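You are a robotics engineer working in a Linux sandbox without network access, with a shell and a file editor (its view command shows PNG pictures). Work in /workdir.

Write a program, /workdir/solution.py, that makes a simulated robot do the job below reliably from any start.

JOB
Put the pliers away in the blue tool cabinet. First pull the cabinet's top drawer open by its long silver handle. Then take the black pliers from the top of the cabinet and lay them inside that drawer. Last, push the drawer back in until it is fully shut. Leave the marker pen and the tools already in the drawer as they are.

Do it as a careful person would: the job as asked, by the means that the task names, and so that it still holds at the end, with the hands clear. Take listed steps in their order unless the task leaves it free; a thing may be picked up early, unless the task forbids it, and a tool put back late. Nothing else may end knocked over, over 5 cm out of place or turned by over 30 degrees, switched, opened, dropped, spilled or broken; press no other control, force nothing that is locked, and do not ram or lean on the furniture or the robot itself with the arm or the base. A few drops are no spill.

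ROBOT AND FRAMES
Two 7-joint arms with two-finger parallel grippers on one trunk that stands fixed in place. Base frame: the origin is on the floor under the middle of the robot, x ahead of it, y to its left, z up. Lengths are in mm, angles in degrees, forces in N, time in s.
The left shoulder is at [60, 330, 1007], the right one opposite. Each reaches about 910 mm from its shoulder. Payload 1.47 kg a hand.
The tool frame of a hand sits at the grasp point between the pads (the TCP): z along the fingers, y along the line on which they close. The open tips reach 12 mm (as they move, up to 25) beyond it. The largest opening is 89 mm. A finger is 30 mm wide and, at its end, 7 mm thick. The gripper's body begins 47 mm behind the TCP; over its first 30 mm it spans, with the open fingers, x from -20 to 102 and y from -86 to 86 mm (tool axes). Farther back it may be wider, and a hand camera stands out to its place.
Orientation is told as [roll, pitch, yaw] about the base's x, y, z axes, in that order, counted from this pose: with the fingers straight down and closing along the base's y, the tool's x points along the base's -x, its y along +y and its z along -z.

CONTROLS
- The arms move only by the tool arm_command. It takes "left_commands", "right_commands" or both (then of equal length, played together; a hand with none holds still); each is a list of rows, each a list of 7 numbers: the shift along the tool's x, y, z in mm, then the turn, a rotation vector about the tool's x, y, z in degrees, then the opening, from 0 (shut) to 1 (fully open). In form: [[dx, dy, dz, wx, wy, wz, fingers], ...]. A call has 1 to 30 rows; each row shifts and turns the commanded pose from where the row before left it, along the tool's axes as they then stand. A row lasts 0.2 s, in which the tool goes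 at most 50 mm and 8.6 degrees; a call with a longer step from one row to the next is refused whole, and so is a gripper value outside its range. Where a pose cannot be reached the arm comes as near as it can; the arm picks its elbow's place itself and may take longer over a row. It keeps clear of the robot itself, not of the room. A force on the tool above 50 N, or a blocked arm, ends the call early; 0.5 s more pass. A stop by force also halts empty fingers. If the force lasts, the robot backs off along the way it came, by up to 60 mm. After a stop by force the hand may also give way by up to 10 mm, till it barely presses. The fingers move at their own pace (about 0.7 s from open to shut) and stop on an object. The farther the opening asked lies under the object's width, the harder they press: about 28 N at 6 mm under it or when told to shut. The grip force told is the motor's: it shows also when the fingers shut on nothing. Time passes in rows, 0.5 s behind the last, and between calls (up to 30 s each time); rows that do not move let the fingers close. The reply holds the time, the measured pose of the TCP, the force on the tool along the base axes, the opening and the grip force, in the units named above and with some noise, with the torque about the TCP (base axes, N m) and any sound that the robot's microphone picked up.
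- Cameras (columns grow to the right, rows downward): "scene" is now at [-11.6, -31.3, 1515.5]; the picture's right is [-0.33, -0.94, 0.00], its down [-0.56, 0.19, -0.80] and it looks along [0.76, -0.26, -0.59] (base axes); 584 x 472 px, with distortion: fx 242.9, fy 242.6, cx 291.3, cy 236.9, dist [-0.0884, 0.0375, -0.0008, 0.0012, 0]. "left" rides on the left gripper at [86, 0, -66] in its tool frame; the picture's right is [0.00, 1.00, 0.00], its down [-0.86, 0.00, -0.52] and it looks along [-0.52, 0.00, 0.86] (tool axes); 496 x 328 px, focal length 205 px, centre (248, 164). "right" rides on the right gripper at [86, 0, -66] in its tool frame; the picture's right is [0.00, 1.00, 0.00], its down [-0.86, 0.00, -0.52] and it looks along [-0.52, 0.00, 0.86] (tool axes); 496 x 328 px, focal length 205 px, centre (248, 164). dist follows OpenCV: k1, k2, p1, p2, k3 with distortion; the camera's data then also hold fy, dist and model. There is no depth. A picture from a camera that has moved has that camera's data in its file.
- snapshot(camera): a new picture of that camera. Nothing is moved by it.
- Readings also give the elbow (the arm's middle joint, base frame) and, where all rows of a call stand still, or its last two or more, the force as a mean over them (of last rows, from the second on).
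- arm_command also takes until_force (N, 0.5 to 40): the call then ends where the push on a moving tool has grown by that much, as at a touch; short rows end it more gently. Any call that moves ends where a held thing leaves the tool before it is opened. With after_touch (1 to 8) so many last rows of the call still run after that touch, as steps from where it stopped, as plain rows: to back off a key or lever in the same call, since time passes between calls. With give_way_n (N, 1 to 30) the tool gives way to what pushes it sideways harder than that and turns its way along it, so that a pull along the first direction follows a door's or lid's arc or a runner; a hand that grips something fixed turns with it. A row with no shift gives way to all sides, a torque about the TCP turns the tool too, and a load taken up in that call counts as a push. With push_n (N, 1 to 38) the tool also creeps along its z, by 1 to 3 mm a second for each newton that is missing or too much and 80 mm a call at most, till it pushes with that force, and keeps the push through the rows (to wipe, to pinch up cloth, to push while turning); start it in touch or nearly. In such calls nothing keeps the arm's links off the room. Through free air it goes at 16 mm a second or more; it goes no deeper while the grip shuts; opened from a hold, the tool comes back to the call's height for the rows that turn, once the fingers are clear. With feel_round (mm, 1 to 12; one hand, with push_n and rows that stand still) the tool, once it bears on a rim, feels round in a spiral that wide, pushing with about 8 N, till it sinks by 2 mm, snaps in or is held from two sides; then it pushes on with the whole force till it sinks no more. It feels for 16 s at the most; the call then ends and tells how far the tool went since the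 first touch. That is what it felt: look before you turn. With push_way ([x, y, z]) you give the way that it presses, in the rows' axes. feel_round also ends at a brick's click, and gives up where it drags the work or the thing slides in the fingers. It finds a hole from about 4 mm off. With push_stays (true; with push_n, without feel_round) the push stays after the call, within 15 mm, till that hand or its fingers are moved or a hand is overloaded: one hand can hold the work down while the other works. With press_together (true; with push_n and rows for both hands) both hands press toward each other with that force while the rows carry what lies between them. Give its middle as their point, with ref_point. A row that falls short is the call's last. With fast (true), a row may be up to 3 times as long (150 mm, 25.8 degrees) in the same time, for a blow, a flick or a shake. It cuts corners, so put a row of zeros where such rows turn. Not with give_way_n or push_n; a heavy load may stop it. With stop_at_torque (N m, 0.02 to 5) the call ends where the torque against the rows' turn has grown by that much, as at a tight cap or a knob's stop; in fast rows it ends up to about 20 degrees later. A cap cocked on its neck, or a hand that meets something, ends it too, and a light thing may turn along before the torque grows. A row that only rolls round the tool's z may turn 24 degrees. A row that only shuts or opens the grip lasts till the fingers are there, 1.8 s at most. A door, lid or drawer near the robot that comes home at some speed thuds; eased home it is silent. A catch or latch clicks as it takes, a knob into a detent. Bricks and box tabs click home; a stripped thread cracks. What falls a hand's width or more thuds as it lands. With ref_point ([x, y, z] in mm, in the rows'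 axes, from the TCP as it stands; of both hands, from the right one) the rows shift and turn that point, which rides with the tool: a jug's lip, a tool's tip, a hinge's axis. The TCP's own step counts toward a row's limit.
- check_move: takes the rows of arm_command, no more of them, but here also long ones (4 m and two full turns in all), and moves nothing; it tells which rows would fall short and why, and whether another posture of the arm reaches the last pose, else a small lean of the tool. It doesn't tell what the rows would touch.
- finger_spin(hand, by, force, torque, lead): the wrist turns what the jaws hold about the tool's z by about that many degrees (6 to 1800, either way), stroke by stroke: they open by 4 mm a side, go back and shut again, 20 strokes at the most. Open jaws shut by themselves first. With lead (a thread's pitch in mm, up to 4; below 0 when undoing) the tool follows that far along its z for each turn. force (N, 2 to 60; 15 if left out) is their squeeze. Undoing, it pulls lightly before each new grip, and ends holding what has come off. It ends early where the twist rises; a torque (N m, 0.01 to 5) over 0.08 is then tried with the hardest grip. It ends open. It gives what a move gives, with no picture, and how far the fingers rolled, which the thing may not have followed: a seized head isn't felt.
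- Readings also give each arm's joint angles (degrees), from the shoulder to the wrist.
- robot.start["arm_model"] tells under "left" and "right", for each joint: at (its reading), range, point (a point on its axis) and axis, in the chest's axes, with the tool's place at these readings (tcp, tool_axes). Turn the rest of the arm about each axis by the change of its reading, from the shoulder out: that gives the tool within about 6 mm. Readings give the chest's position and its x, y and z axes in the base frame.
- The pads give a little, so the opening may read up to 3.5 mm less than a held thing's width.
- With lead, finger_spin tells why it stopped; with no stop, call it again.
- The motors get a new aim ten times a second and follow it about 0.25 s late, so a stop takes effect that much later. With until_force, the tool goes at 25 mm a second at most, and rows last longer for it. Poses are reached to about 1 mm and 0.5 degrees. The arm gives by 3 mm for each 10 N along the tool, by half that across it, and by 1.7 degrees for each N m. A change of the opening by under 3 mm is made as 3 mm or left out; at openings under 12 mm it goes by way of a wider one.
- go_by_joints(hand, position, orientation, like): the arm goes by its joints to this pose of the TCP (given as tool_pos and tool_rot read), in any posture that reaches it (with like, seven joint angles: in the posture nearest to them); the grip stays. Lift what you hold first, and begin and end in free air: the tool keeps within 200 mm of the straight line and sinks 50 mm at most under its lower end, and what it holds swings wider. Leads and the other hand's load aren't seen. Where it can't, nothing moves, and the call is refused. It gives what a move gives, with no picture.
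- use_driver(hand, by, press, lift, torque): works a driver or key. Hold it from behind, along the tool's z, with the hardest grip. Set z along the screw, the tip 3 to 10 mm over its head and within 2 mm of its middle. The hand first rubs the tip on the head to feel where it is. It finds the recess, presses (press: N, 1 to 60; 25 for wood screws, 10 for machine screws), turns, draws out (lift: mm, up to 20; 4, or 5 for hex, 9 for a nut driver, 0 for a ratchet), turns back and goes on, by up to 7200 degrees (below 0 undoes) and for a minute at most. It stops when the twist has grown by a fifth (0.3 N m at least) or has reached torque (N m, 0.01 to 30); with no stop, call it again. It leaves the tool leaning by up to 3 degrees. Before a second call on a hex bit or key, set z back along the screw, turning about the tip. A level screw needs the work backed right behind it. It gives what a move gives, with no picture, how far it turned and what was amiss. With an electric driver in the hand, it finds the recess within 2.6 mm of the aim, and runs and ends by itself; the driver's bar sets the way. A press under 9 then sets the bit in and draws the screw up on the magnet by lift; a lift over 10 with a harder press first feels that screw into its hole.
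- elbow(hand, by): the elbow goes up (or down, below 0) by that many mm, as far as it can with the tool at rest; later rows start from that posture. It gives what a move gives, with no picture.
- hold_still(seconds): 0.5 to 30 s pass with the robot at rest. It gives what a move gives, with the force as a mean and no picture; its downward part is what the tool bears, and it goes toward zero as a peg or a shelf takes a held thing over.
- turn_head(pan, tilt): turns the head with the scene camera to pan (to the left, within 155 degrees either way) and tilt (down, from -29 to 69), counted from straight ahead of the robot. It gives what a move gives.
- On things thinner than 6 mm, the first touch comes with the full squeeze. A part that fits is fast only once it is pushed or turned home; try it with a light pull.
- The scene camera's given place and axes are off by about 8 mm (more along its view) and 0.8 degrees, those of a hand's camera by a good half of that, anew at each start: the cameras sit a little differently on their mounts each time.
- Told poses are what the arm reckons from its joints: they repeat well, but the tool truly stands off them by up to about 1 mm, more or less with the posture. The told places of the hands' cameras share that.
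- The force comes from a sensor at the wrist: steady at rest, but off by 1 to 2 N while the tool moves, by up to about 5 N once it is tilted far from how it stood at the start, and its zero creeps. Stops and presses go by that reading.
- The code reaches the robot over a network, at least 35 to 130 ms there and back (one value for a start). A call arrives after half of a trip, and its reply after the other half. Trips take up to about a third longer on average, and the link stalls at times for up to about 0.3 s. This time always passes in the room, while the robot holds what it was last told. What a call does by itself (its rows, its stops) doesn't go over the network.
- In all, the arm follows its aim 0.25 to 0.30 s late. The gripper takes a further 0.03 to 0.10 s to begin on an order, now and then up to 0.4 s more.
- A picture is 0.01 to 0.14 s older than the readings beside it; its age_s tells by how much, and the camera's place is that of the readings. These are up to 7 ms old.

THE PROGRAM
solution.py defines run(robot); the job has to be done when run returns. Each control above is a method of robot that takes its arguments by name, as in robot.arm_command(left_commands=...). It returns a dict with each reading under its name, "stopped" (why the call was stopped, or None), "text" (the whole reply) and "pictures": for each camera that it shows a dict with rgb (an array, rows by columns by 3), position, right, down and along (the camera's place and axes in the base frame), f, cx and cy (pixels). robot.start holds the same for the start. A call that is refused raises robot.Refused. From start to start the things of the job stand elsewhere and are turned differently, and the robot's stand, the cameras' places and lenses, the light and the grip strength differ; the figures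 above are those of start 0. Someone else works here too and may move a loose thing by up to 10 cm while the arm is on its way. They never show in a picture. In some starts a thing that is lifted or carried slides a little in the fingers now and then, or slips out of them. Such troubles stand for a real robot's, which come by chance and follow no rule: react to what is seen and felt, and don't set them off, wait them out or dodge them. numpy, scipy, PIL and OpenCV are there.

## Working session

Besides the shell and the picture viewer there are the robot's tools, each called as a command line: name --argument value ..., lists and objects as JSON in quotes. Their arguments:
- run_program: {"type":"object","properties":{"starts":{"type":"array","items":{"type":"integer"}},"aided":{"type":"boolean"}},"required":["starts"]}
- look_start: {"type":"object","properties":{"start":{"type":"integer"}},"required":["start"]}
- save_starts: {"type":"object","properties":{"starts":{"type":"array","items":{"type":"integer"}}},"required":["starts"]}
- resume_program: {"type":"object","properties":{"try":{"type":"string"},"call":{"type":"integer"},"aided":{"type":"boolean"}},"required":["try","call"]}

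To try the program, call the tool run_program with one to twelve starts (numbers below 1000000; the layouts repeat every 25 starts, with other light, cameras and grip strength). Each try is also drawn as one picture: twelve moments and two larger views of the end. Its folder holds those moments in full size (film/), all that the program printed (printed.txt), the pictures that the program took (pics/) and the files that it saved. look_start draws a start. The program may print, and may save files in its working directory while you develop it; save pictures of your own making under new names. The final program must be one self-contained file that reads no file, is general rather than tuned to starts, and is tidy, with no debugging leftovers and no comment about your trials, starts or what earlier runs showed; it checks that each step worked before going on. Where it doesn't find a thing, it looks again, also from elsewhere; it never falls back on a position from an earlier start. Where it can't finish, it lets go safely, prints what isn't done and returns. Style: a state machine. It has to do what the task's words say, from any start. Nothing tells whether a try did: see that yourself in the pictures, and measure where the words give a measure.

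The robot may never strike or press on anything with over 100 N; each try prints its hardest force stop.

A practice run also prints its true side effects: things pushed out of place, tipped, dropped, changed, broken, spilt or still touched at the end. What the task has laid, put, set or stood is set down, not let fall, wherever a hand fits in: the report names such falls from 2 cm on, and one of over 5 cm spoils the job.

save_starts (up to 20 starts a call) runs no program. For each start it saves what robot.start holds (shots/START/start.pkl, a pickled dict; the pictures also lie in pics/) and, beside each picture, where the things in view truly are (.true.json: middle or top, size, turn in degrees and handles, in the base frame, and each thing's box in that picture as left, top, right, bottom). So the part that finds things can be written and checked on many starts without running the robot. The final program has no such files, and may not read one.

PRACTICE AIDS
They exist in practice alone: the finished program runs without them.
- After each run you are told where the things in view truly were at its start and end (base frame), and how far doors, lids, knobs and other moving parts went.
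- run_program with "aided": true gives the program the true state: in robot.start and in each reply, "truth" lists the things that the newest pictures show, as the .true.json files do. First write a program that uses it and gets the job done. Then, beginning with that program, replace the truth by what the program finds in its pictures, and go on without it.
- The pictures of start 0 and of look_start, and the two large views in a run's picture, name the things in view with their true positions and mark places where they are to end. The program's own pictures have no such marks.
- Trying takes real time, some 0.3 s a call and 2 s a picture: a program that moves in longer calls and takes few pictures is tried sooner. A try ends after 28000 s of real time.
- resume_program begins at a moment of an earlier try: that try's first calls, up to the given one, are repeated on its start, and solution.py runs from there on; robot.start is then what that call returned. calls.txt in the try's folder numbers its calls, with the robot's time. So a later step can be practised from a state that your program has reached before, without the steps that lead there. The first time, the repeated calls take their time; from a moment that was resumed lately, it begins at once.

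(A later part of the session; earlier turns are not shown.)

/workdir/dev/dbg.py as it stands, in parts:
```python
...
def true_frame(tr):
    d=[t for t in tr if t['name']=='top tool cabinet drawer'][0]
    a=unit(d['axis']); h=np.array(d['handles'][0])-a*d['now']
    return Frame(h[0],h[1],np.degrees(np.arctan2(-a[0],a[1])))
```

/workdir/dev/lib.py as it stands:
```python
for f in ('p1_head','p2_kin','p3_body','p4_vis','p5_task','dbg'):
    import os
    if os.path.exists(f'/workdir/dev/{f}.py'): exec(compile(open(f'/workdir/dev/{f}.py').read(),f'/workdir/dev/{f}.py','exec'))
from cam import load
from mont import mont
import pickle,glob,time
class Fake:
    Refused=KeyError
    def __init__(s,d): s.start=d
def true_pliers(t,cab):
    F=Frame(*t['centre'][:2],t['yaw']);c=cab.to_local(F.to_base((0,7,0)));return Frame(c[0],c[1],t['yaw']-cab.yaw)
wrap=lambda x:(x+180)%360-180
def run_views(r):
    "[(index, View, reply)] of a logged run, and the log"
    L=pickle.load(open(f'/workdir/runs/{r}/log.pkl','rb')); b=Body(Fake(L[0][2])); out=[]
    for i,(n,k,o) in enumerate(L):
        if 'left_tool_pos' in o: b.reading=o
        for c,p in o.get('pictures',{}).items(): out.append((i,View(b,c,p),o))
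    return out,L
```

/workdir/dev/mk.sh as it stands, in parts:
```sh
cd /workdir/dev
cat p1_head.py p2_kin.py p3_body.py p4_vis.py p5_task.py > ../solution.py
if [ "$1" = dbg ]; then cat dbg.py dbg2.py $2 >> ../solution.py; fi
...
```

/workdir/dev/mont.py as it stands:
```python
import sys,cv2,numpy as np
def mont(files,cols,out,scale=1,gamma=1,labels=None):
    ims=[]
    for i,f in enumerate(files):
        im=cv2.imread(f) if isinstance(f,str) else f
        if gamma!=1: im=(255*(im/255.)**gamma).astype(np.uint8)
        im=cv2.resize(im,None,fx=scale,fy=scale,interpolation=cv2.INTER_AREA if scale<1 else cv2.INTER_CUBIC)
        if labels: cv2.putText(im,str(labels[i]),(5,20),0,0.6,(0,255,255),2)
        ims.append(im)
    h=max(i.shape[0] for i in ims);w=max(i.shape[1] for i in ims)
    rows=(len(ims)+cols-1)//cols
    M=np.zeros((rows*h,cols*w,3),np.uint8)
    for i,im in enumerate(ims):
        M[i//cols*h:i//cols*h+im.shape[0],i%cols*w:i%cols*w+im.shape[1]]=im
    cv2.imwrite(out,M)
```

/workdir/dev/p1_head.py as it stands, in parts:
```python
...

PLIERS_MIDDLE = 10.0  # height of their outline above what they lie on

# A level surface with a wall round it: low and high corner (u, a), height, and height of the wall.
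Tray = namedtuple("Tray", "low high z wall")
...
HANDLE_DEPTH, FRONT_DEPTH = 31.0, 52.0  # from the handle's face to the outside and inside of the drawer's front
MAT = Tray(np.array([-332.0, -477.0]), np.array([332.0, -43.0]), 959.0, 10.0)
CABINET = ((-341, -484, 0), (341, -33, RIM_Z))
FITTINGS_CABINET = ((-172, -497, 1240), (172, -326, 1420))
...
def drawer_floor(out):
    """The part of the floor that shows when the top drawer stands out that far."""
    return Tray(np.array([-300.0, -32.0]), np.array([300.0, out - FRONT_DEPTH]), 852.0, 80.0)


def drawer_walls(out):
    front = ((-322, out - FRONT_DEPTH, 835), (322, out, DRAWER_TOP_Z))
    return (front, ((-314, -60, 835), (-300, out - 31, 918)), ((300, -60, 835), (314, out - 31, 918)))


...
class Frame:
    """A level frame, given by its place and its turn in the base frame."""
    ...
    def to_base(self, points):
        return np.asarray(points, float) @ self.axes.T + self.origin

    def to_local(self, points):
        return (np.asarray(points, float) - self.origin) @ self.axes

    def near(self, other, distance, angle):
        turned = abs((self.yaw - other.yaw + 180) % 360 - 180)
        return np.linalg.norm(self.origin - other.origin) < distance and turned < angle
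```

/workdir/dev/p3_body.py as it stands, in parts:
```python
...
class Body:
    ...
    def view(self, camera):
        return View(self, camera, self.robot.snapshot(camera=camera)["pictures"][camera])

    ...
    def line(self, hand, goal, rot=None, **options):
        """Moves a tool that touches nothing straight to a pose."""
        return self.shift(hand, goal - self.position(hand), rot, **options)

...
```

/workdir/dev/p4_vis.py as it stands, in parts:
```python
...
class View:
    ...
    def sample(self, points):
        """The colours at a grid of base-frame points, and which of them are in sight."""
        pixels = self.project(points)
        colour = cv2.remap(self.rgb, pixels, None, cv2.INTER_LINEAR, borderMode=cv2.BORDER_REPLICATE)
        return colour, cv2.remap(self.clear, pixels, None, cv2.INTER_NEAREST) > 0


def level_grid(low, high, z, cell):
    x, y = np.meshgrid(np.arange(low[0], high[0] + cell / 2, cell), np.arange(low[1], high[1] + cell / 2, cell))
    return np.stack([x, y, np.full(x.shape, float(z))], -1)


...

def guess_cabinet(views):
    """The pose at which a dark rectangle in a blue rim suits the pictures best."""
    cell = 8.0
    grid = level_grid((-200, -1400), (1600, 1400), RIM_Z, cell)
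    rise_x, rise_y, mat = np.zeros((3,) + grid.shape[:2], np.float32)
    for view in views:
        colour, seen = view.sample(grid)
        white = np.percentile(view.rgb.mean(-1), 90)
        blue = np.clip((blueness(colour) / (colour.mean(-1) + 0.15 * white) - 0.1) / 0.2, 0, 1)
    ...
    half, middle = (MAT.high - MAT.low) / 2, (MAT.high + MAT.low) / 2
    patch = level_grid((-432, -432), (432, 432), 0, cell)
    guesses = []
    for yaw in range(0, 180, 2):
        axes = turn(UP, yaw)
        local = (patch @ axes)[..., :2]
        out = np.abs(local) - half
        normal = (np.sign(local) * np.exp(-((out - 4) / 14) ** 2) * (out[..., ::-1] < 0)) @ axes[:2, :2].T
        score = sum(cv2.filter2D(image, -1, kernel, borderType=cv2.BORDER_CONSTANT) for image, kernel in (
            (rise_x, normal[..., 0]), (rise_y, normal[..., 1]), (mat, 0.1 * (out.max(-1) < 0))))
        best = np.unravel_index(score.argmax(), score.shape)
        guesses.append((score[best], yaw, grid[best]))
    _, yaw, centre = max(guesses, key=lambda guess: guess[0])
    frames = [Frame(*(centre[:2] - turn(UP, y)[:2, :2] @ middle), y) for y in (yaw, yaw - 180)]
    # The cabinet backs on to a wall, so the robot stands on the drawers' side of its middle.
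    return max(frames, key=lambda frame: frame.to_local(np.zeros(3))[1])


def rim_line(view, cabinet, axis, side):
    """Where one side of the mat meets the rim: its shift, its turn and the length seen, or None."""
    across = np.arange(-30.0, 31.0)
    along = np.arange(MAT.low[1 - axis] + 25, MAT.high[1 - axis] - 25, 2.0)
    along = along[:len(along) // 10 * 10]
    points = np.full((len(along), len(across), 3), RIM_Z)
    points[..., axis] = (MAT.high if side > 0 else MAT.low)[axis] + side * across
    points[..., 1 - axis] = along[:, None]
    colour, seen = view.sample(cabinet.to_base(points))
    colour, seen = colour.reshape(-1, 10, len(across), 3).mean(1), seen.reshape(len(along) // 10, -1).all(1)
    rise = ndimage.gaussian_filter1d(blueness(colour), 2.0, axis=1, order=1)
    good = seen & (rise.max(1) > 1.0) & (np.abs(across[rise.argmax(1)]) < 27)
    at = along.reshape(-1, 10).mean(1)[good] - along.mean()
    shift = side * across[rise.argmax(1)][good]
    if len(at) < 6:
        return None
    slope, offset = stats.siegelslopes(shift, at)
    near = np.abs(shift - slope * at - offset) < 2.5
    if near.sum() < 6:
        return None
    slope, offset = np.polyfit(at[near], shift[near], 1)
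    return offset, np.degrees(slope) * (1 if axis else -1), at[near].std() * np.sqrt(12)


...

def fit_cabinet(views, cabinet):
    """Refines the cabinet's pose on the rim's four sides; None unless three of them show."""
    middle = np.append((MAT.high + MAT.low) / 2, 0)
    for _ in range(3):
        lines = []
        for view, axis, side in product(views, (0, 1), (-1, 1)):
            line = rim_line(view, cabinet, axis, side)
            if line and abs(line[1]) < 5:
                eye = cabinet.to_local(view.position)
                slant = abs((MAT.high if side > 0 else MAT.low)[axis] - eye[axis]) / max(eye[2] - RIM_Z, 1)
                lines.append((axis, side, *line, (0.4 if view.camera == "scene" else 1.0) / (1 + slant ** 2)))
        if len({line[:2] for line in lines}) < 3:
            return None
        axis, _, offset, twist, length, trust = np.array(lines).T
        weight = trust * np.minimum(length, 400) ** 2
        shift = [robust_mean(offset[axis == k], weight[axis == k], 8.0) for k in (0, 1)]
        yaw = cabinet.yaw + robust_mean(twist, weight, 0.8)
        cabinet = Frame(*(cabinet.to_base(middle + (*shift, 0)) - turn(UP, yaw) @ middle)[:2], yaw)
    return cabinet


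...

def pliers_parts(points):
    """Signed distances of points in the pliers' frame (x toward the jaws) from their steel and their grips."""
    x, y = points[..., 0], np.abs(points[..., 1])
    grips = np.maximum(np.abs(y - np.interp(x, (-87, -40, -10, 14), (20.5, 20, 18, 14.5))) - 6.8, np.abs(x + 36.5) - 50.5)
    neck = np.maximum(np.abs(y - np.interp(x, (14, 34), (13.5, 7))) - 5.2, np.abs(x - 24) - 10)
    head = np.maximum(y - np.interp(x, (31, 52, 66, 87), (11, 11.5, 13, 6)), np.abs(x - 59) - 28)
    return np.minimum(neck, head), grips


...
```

View /tmp/a3.png

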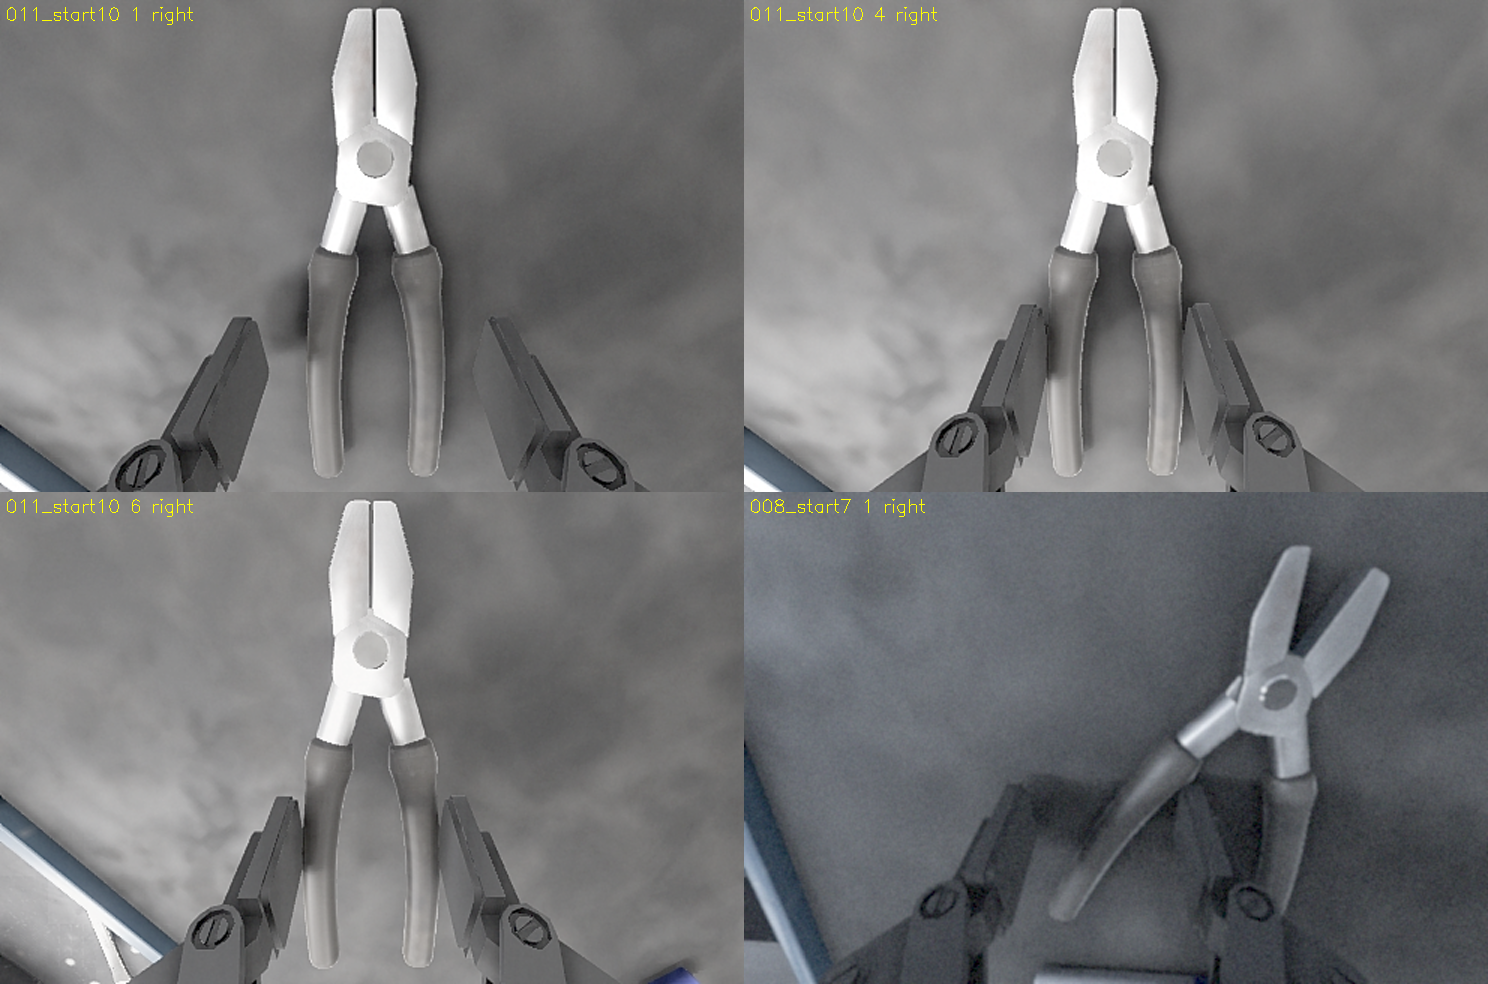

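```bash
cd /workdir/dev; mkdir -p v1; cp p*.py v1/
python3 - <<'E'
s=open('p4_vis.py').read()
head=s[:s.index('def pliers_parts')]
head=head.replace("good = seen & (rise.max(1) > 1.0)","good = seen & (rise.max(1) > 0.5)")
head=head.replace('''def fit_cabinet(views, cabinet):
    """Refines the cabinet's pose on the rim's four sides; None unless three of them show."""''','''def fit_cabinet(views, cabinet, sides):
    """Refines the cabinet's pose on its rim; None unless that many sides of it show, with a corner among them."""''')
head=head.replace("if len({line[:2] for line in lines}) < 3:","if len({line[:2] for line in lines}) < sides or len({line[0] for line in lines}) < 2:")
tail='''class Pliers(Frame):
    """Pliers that lie level in the cabinet frame, x toward their jaws, the halves spread by some degrees."""

    PIVOT = 45.0
    MIDDLE = 10.0  # height of their outline above what they lie on
    STATIONS = np.array([-87.0, -62.0, -40.0, -15.0, 14.0, 35.0, 62.0, 87.0])
    HALF_WIDTHS = (27.0, 27.0, 27.0, 25.5, 21.5, 12.0, 13.0, 6.0)

    def __init__(self, x, y, yaw, spread=0.0):
        super().__init__(x, y, yaw)
        self.spread = min(abs(spread), 32.0)

    def half_width(self, along):
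        gape = np.abs(along - self.PIVOT) * np.tan(np.radians(self.spread / 2))
        return np.interp(along, self.STATIONS, self.HALF_WIDTHS) + gape

    def outline(self):
        return self.to_base([(x, side * self.half_width(x), 5) for x in self.STATIONS for side in (-1, 0, 1)])

    def parts(self, points):
        """Signed distances of points from the steel and from the grips."""
        local = self.to_local(points)
        x, y = local[..., 0] - self.PIVOT, np.abs(local[..., 1])
        cos, sin = np.cos(np.radians(self.spread / 2)), np.sign(x) * np.sin(np.radians(self.spread / 2))
        x, y = self.PIVOT + cos * x + sin * y, cos * y - sin * x
        spine = np.interp(x, (-87, -40, -10, 14, 34), (20.5, 20, 18, 14, 7))
        grips = np.maximum(np.abs(y - spine) - 6.8, np.abs(x + 36.5) - 50.5)
        neck = np.maximum(np.abs(y - spine) - 5.2, np.abs(x - 24) - 10)
        head = np.max([y - np.interp(x, (31, 52, 66, 87), (11, 11.5, 13, 6)), -y - 1.5, np.abs(x - 59) - 28], axis=0)
        return np.minimum(neck, head), grips

    def look(self, points):
        """Their log brightness on a dark ground at these points, and where it counts."""
        steel, grips = self.parts(points)
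        outside = np.minimum(steel, grips)
        local = self.to_local(points)
        between = np.exp(-((local[..., 0] - 10) / 40) ** 2 - (local[..., 1] / 12) ** 2)
        look = -0.3 * np.exp(-np.maximum(outside, 0) / 10) - 0.3 * between
        for part, level in ((grips, 0.15), (steel, 0.8)):
            cover = np.clip(0.5 - part / 3, 0, 1)
            look = look * (1 - cover) + level * cover
        return look.astype(np.float32), np.clip((13 - outside) / 2, 0, 1).astype(np.float32)


def likeness(total, seen, shade, look, counts):
    """Correlation of a picture with a pattern where it is seen, and the share of the pattern that is seen.

    total sums an image under a kernel.
    """
    area = np.maximum(total(seen, counts), 1)
    shade_sum, look_sum = total(shade, counts), total(seen, counts * look)
    both = total(shade, counts * look) - shade_sum * look_sum / area
    shade_spread = np.maximum(total(shade * shade, counts) - shade_sum ** 2 / area, 0) + 0.005 * area
    look_spread = np.maximum(total(seen, counts * look ** 2) - look_sum ** 2 / area, 1)
    whole = (counts * look ** 2).sum() - (counts * look).sum() ** 2 / counts.sum()
    return both / np.sqrt(shade_spread * look_spread), look_spread / whole


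def hidden(points, eye, boxes):
    """Which points have a box between them and the eye."""
    toward = np.where(np.abs(eye - points) < 1e-6, 1e-6, eye - points)
    blocked = np.zeros(points.shape[:-1], bool)
    for box in boxes:
        ends = np.array([(corner - points) / toward for corner in np.array(box)])
        blocked |= np.maximum(ends.min(0).max(-1), 0) < np.minimum(ends.max(0).min(-1), 1)
    return blocked


class Surface:
    """The cabinet's top or the drawer's floor, with a map of the things on it."""

    CELL = 2.0
    OVERHANG = 70.0  # how far a thing may jut out over the front edge
    THING_HEIGHT = 24.0

    def __init__(self, tray, screens, unseen_is_free):
        self.tray, self.z, self.screens = tray, tray.z, screens
        self.grid = level_grid(tray.low, tray.high + (0, self.OVERHANG), tray.z + Pliers.MIDDLE, self.CELL)
        self.covered = np.zeros(self.grid.shape[:2], bool)
        self.distance = None
        self.note(where=True, covered=not unseen_is_free)

    def note(self, where, covered):
        self.covered = np.where(where & (self.grid[..., 1] < self.tray.high[1]), covered, self.covered)
        distance = ndimage.distance_transform_edt(~self.covered) * self.CELL
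        self.distance = distance if self.covered.any() else np.full(distance.shape, 1e3)

    def cells(self, points):
        return np.moveaxis((points[..., :2] - self.tray.low) / self.CELL, -1, 0)[::-1]

    def gap(self, points):
        """The least level gap of each set of points (u, a, height above the surface) to the things and the wall."""
        flat, height = points[..., :2], points[..., 2]
        things = ndimage.map_coordinates(self.distance, self.cells(points), order=0, mode="nearest")
        wall = np.minimum(flat - self.tray.low, self.tray.high - flat).min(-1)
        return np.minimum(np.where(height < self.THING_HEIGHT, things, np.inf),
                          np.where(height < self.tray.wall, wall, np.inf)).min(-1)


class TopView:
    """A picture of a surface, redrawn as seen from straight above."""

    def __init__(self, view, cabinet, surface):
        self.surface = surface
        colour, self.seen = view.sample(cabinet.to_base(surface.grid))
        self.seen &= ~hidden(surface.grid, cabinet.to_local(view.position), surface.screens)
        self.shade = self.even_out(np.log(colour.max(-1) + 8))

    def even_out(self, shade):
        """Takes off the surface's own brightness, which changes slowly but for the stripe of its front edge."""
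        nearest = ndimage.distance_transform_edt(~self.seen, return_distances=False, return_indices=True)
        rough = ndimage.median_filter(shade[tuple(nearest)][::4, ::4], 15)
        shade = shade - cv2.resize(ndimage.gaussian_filter(rough, 1.5), shade.shape[::-1])
        edge = self.surface.grid[:, 0, 1] > self.surface.tray.high[1] - 14
        for row in np.flatnonzero(edge & (self.seen.sum(1) > 60)):
            shade[row] -= np.median(shade[row, self.seen[row]])
        return (np.clip(shade, -0.7, 0.8) * self.seen).astype(np.float32)

    def note_things(self, pliers=None):
        """Enters what shows in the surface's map, leaving out specks of paint and the given pliers."""
        surface = self.surface
        known = self.seen & (np.minimum(*pliers.parts(surface.grid)) > 8 if pliers else True)
        marked = known & (self.shade > 0.4) & (surface.grid[..., 1] < surface.tray.high[1] - 10)
        labels, _ = ndimage.label(ndimage.binary_closing(marked, iterations=2) | marked)
        sizes = [np.array(labels[box].shape) * surface.CELL for box in ndimage.find_objects(labels)]
        surface.note(known, np.array([False] + [size.max() >= 24 and size.min() >= 8 for size in sizes])[labels])

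    def match(self, guess):
        """Fits the pliers' pattern from a guess on; gives its likeness, the share that is seen, and the pose."""
        patch = level_grid((-100, -76), (100, 76), 0, Surface.CELL)
        images = (self.seen.astype(np.float32), self.shade)

        def compare(pose):
            cells = self.surface.cells(Frame(*pose[:3]).to_base(patch))
            warped = [ndimage.map_coordinates(image, cells, order=1) for image in images]
            return likeness(np.vdot, *warped, *Pliers(0, 0, 0, pose[3]).look(patch))

        def misfit(pose):
            like, share = compare(pose)
            return -like * np.sqrt(share)

        start = np.array([*guess.origin[:2], guess.yaw, guess.spread])
        options = {"initial_simplex": start + 3 * np.eye(5, 4, -1), "xatol": 0.2, "fatol": 2e-3}
        pose = optimize.minimize(misfit, start, method="Nelder-Mead", options=options).x
        return (*compare(pose), Pliers(*pose))

    def find_pliers(self):
        """The likeness (up to 1) and the pose of what looks most like the whole pliers."""
        small = [cv2.GaussianBlur(image, (3, 3), 0)[::2, ::2] for image in (self.seen.astype(np.float32), self.shade)]
        patch = level_grid((-112, -112), (112, 112), 0, 2 * Surface.CELL)
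        guesses = []
        for yaw, spread in product(range(0, 360, 6), (0, 11, 22)):
            like, share = likeness(slide, *small, *Pliers(0, 0, yaw, spread).look(patch))
            score = like * np.sqrt(share)
            best = np.unravel_index(score.argmax(), score.shape)
            guesses.append((score[best], *self.surface.grid[::2, ::2][best][:2], yaw, spread))
        fits = [self.match(Pliers(*guess[1:])) for guess in sorted(guesses)[-6:]]
        return max(((like * np.sqrt(share), pliers) for like, share, pliers in fits), key=lambda fit: fit[0])
'''
head=head.replace('''def guess_cabinet(views):''','''def slide(image, kernel):
    """The sum of an image under a kernel, at every place."""
    return cv2.filter2D(image, -1, kernel, borderType=cv2.BORDER_CONSTANT)


def guess_cabinet(views):''')
head=head.replace('''        score = sum(cv2.filter2D(image, -1, kernel, borderType=cv2.BORDER_CONSTANT) for image, kernel in (
            (rise_x, normal[..., 0]), (rise_y, normal[..., 1]), (mat, 0.1 * (out.max(-1) < 0))))
''','''        score = slide(rise_x, normal[..., 0]) + slide(rise_y, normal[..., 1]) + slide(mat, 0.1 * (out.max(-1) < 0))
''')
open('p4_vis.py','w').write(head+tail)
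s=open('p1_head.py').read()
s=s.replace('''PLIERS_MIDDLE = 10.0  # height of their outline above what they lie on

''','').replace("959.0, 10.0)","959.0, 11.0)")
open('p1_head.py','w').write(s)
E
cat > t2.py <<'E'
from lib import *
import sys
from multiprocessing import Pool
cv2.setNumThreads(1)
def job(r):
    vs,L=run_views(r); T=true_frame(L[0][2]['truth']); out=[]; last=None; now=0
    for i,v,o in vs:
        for t in o['truth']:
            if t['name']=='pliers': last=t
            if t['name']=='top tool cabinet drawer': now=t['now']
        if v.camera=='scene' or i==0 or i>75: continue
        tp=true_pliers(last,T)
        for S in [Surface(MAT,(FITTINGS_CABINET,),True)]+([Surface(drawer_floor(now),(CABINET,)+drawer_walls(now),False)] if now>100 else []):
            t0=time.process_time(); tv=TopView(v,T,S); sc,p=tv.find_pliers()
            ok=abs(last['centre'][2]-S.z)<25 and p.near(tp,30,20)
            out.append((r,i,S.z,ok,round(float(sc),2),np.round(p.origin[:2]).tolist(),round(p.yaw),round(p.spread,1),round(time.process_time()-t0,1)))
    return out
if __name__=='__main__':
    rs=[os.path.basename(d) for d in sorted(glob.glob('/workdir/runs/'+sys.argv[1]+'*'))]
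    R=sum(Pool(4).map(job,rs),[])
    good=sorted([x for x in R if x[3]],key=lambda x:x[4]); bad=sorted([x for x in R if not x[3]],key=lambda x:-x[4])
    print(len(good),len(bad),np.percentile([x[4] for x in good],[10,25,50,90]))
    for x in good[:22]: print(x)
    print(); 
    for x in bad[:10]: print(x)
    print('spread',[(x[0][9:],x[4],x[7]) for x in good if x[7]>2])
E
nproc; time OMP_NUM_THREADS=1 python3 t2.py 007
```

```text
2
71 110 [0.81 0.84 0.86 0.89]
('007_start12', 64, 959.0, np.True_, 0.66, [-29.0, -197.0], 323, np.float64(17.5), 3.2)
('007_start0', 40, 959.0, np.True_, 0.72, [-24.0, -345.0], 244, np.float64(0.1), 2.6)
('007_start12', 60, 959.0, np.True_, 0.74, [-30.0, -201.0], 322, np.float64(26.3), 3.3)
('007_start11', 36, 959.0, np.True_, 0.75, [105.0, -135.0], 266, np.float64(1.4), 2.5)
('007_start12', 58, 959.0, np.True_, 0.76, [-26.0, -203.0], 321, np.float64(21.0), 3.9)
('007_start7', 74, 959.0, np.True_, 0.76, [-81.0, -193.0], 19, np.float64(16.0), 3.6)
('007_start7', 58, 959.0, np.True_, 0.79, [-78.0, -192.0], 20, np.float64(18.1), 4.2)
('007_start5', 7, 959.0, np.True_, 0.81, [217.0, -129.0], 272, np.float64(0.0), 2.3)
('007_start0', 73, 852.0, np.True_, 0.82, [-100.0, 86.0], 328, np.float64(1.3), 2.7)
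('007_start8', 38, 959.0, np.True_, 0.82, [94.0, -328.0], 149, np.float64(0.9), 4.1)
('007_start9', 59, 852.0, np.True_, 0.82, [-106.0, 89.0], 357, np.float64(1.9), 3.6)
('007_start10', 74, 852.0, np.True_, 0.83, [-103.0, 89.0], 352, np.float64(2.0), 2.0)
('007_start11', 48, 959.0, np.True_, 0.83, [103.0, -137.0], 213, np.float64(3.8), 2.5)
('007_start12', 56, 959.0, np.True_, 0.83, [-21.0, -205.0], 322, np.float64(21.6), 2.3)
('007_start3', 62, 959.0, np.True_, 0.83, [-109.0, -103.0], 326, np.float64(1.2), 3.1)
('007_start4', 5, 959.0, np.True_, 0.83, [173.0, -232.0], 153, np.float64(1.9), 2.5)
('007_start8', 53, 959.0, np.True_, 0.83, [93.0, -328.0], 150, np.float64(1.0), 3.1)
('007_start1', 58, 852.0, np.True_, 0.84, [-76.0, 90.0], 337, np.float64(1.5), 2.1)
('007_start10', 6, 959.0, np.True_, 0.84, [24.0, -209.0], 322, np.float64(1.4), 3.3)
('007_start10', 53, 959.0, np.True_, 0.84, [-20.0, -116.0], 335, np.float64(1.2), 2.6)
('007_start11', 67, 852.0, np.True_, 0.84, [-158.0, 113.0], 292, np.float64(1.9), 2.2)
('007_start12', 51, 959.0, np.True_, 0.84, [-21.0, -202.0], 321, np.float64(21.3), 2.1)

('007_start12', 35, 852.0, False, 0.67, [-79.0, 200.0], 331, np.float64(0.0), 1.9)
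('007_start7', 49, 852.0, False, 0.66, [-79.0, 191.0], 331, np.float64(0.0), 3.0)
('007_start7', 53, 852.0, False, 0.66, [-84.0, 201.0], 330, np.float64(0.0), 3.2)
('007_start7', 70, 852.0, False, 0.66, [-78.0, 188.0], 331, np.float64(0.0), 2.2)
('007_start12', 69, 852.0, False, 0.65, [-78.0, 195.0], 331, np.float64(0.0), 2.8)
('007_start5', 28, 852.0, False, 0.65, [-80.0, 204.0], 330, np.float64(0.0), 1.9)
('007_start7', 51, 852.0, False, 0.65, [-77.0, 193.0], 330, np.float64(0.0), 3.5)
('007_start7', 68, 852.0, False, 0.64, [-78.0, 200.0], 333, np.float64(0.0), 2.2)
('007_start0', 29, 852.0, False, 0.63, [-82.0, 193.0], 332, np.float64(0.0), 2.1)
('007_start10', 38, 852.0, False, 0.63, [-84.0, 199.0], 331, np.float64(0.0), 2.2)
spread [('12', 0.66, np.float64(17.5)), ('12', 0.74, np.float64(26.3)), ('12', 0.76, np.float64(21.0)), ('7', 0.76, np.float64(16.0)), ('7', 0.79, np.float64(18.1)), ('11', 0.83, np.float64(3.8)), ('12', 0.83, np.float64(21.6)), ('12', 0.84, np.float64(21.3)), ('3', 0.84, np.float64(2.3)), ('7', 0.84, np.float64(15.7)), ('7', 0.84, np.float64(15.9)), ('12', 0.85, np.float64(21.5)), ('12', 0.85, np.float64(21.2)), ('11', 0.86, np.float64(3.7)), ('12', 0.86, np.float64(21.7)), ('3', 0.86, np.float64(2.3)), ('7', 0.86, np.float64(16.1)), ('7', 0.87, np.float64(15.4)), ('7', 0.88, np.float64(15.1))]
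real	4m21.440s
user	8m10.020s
sys	0m1.710s
```

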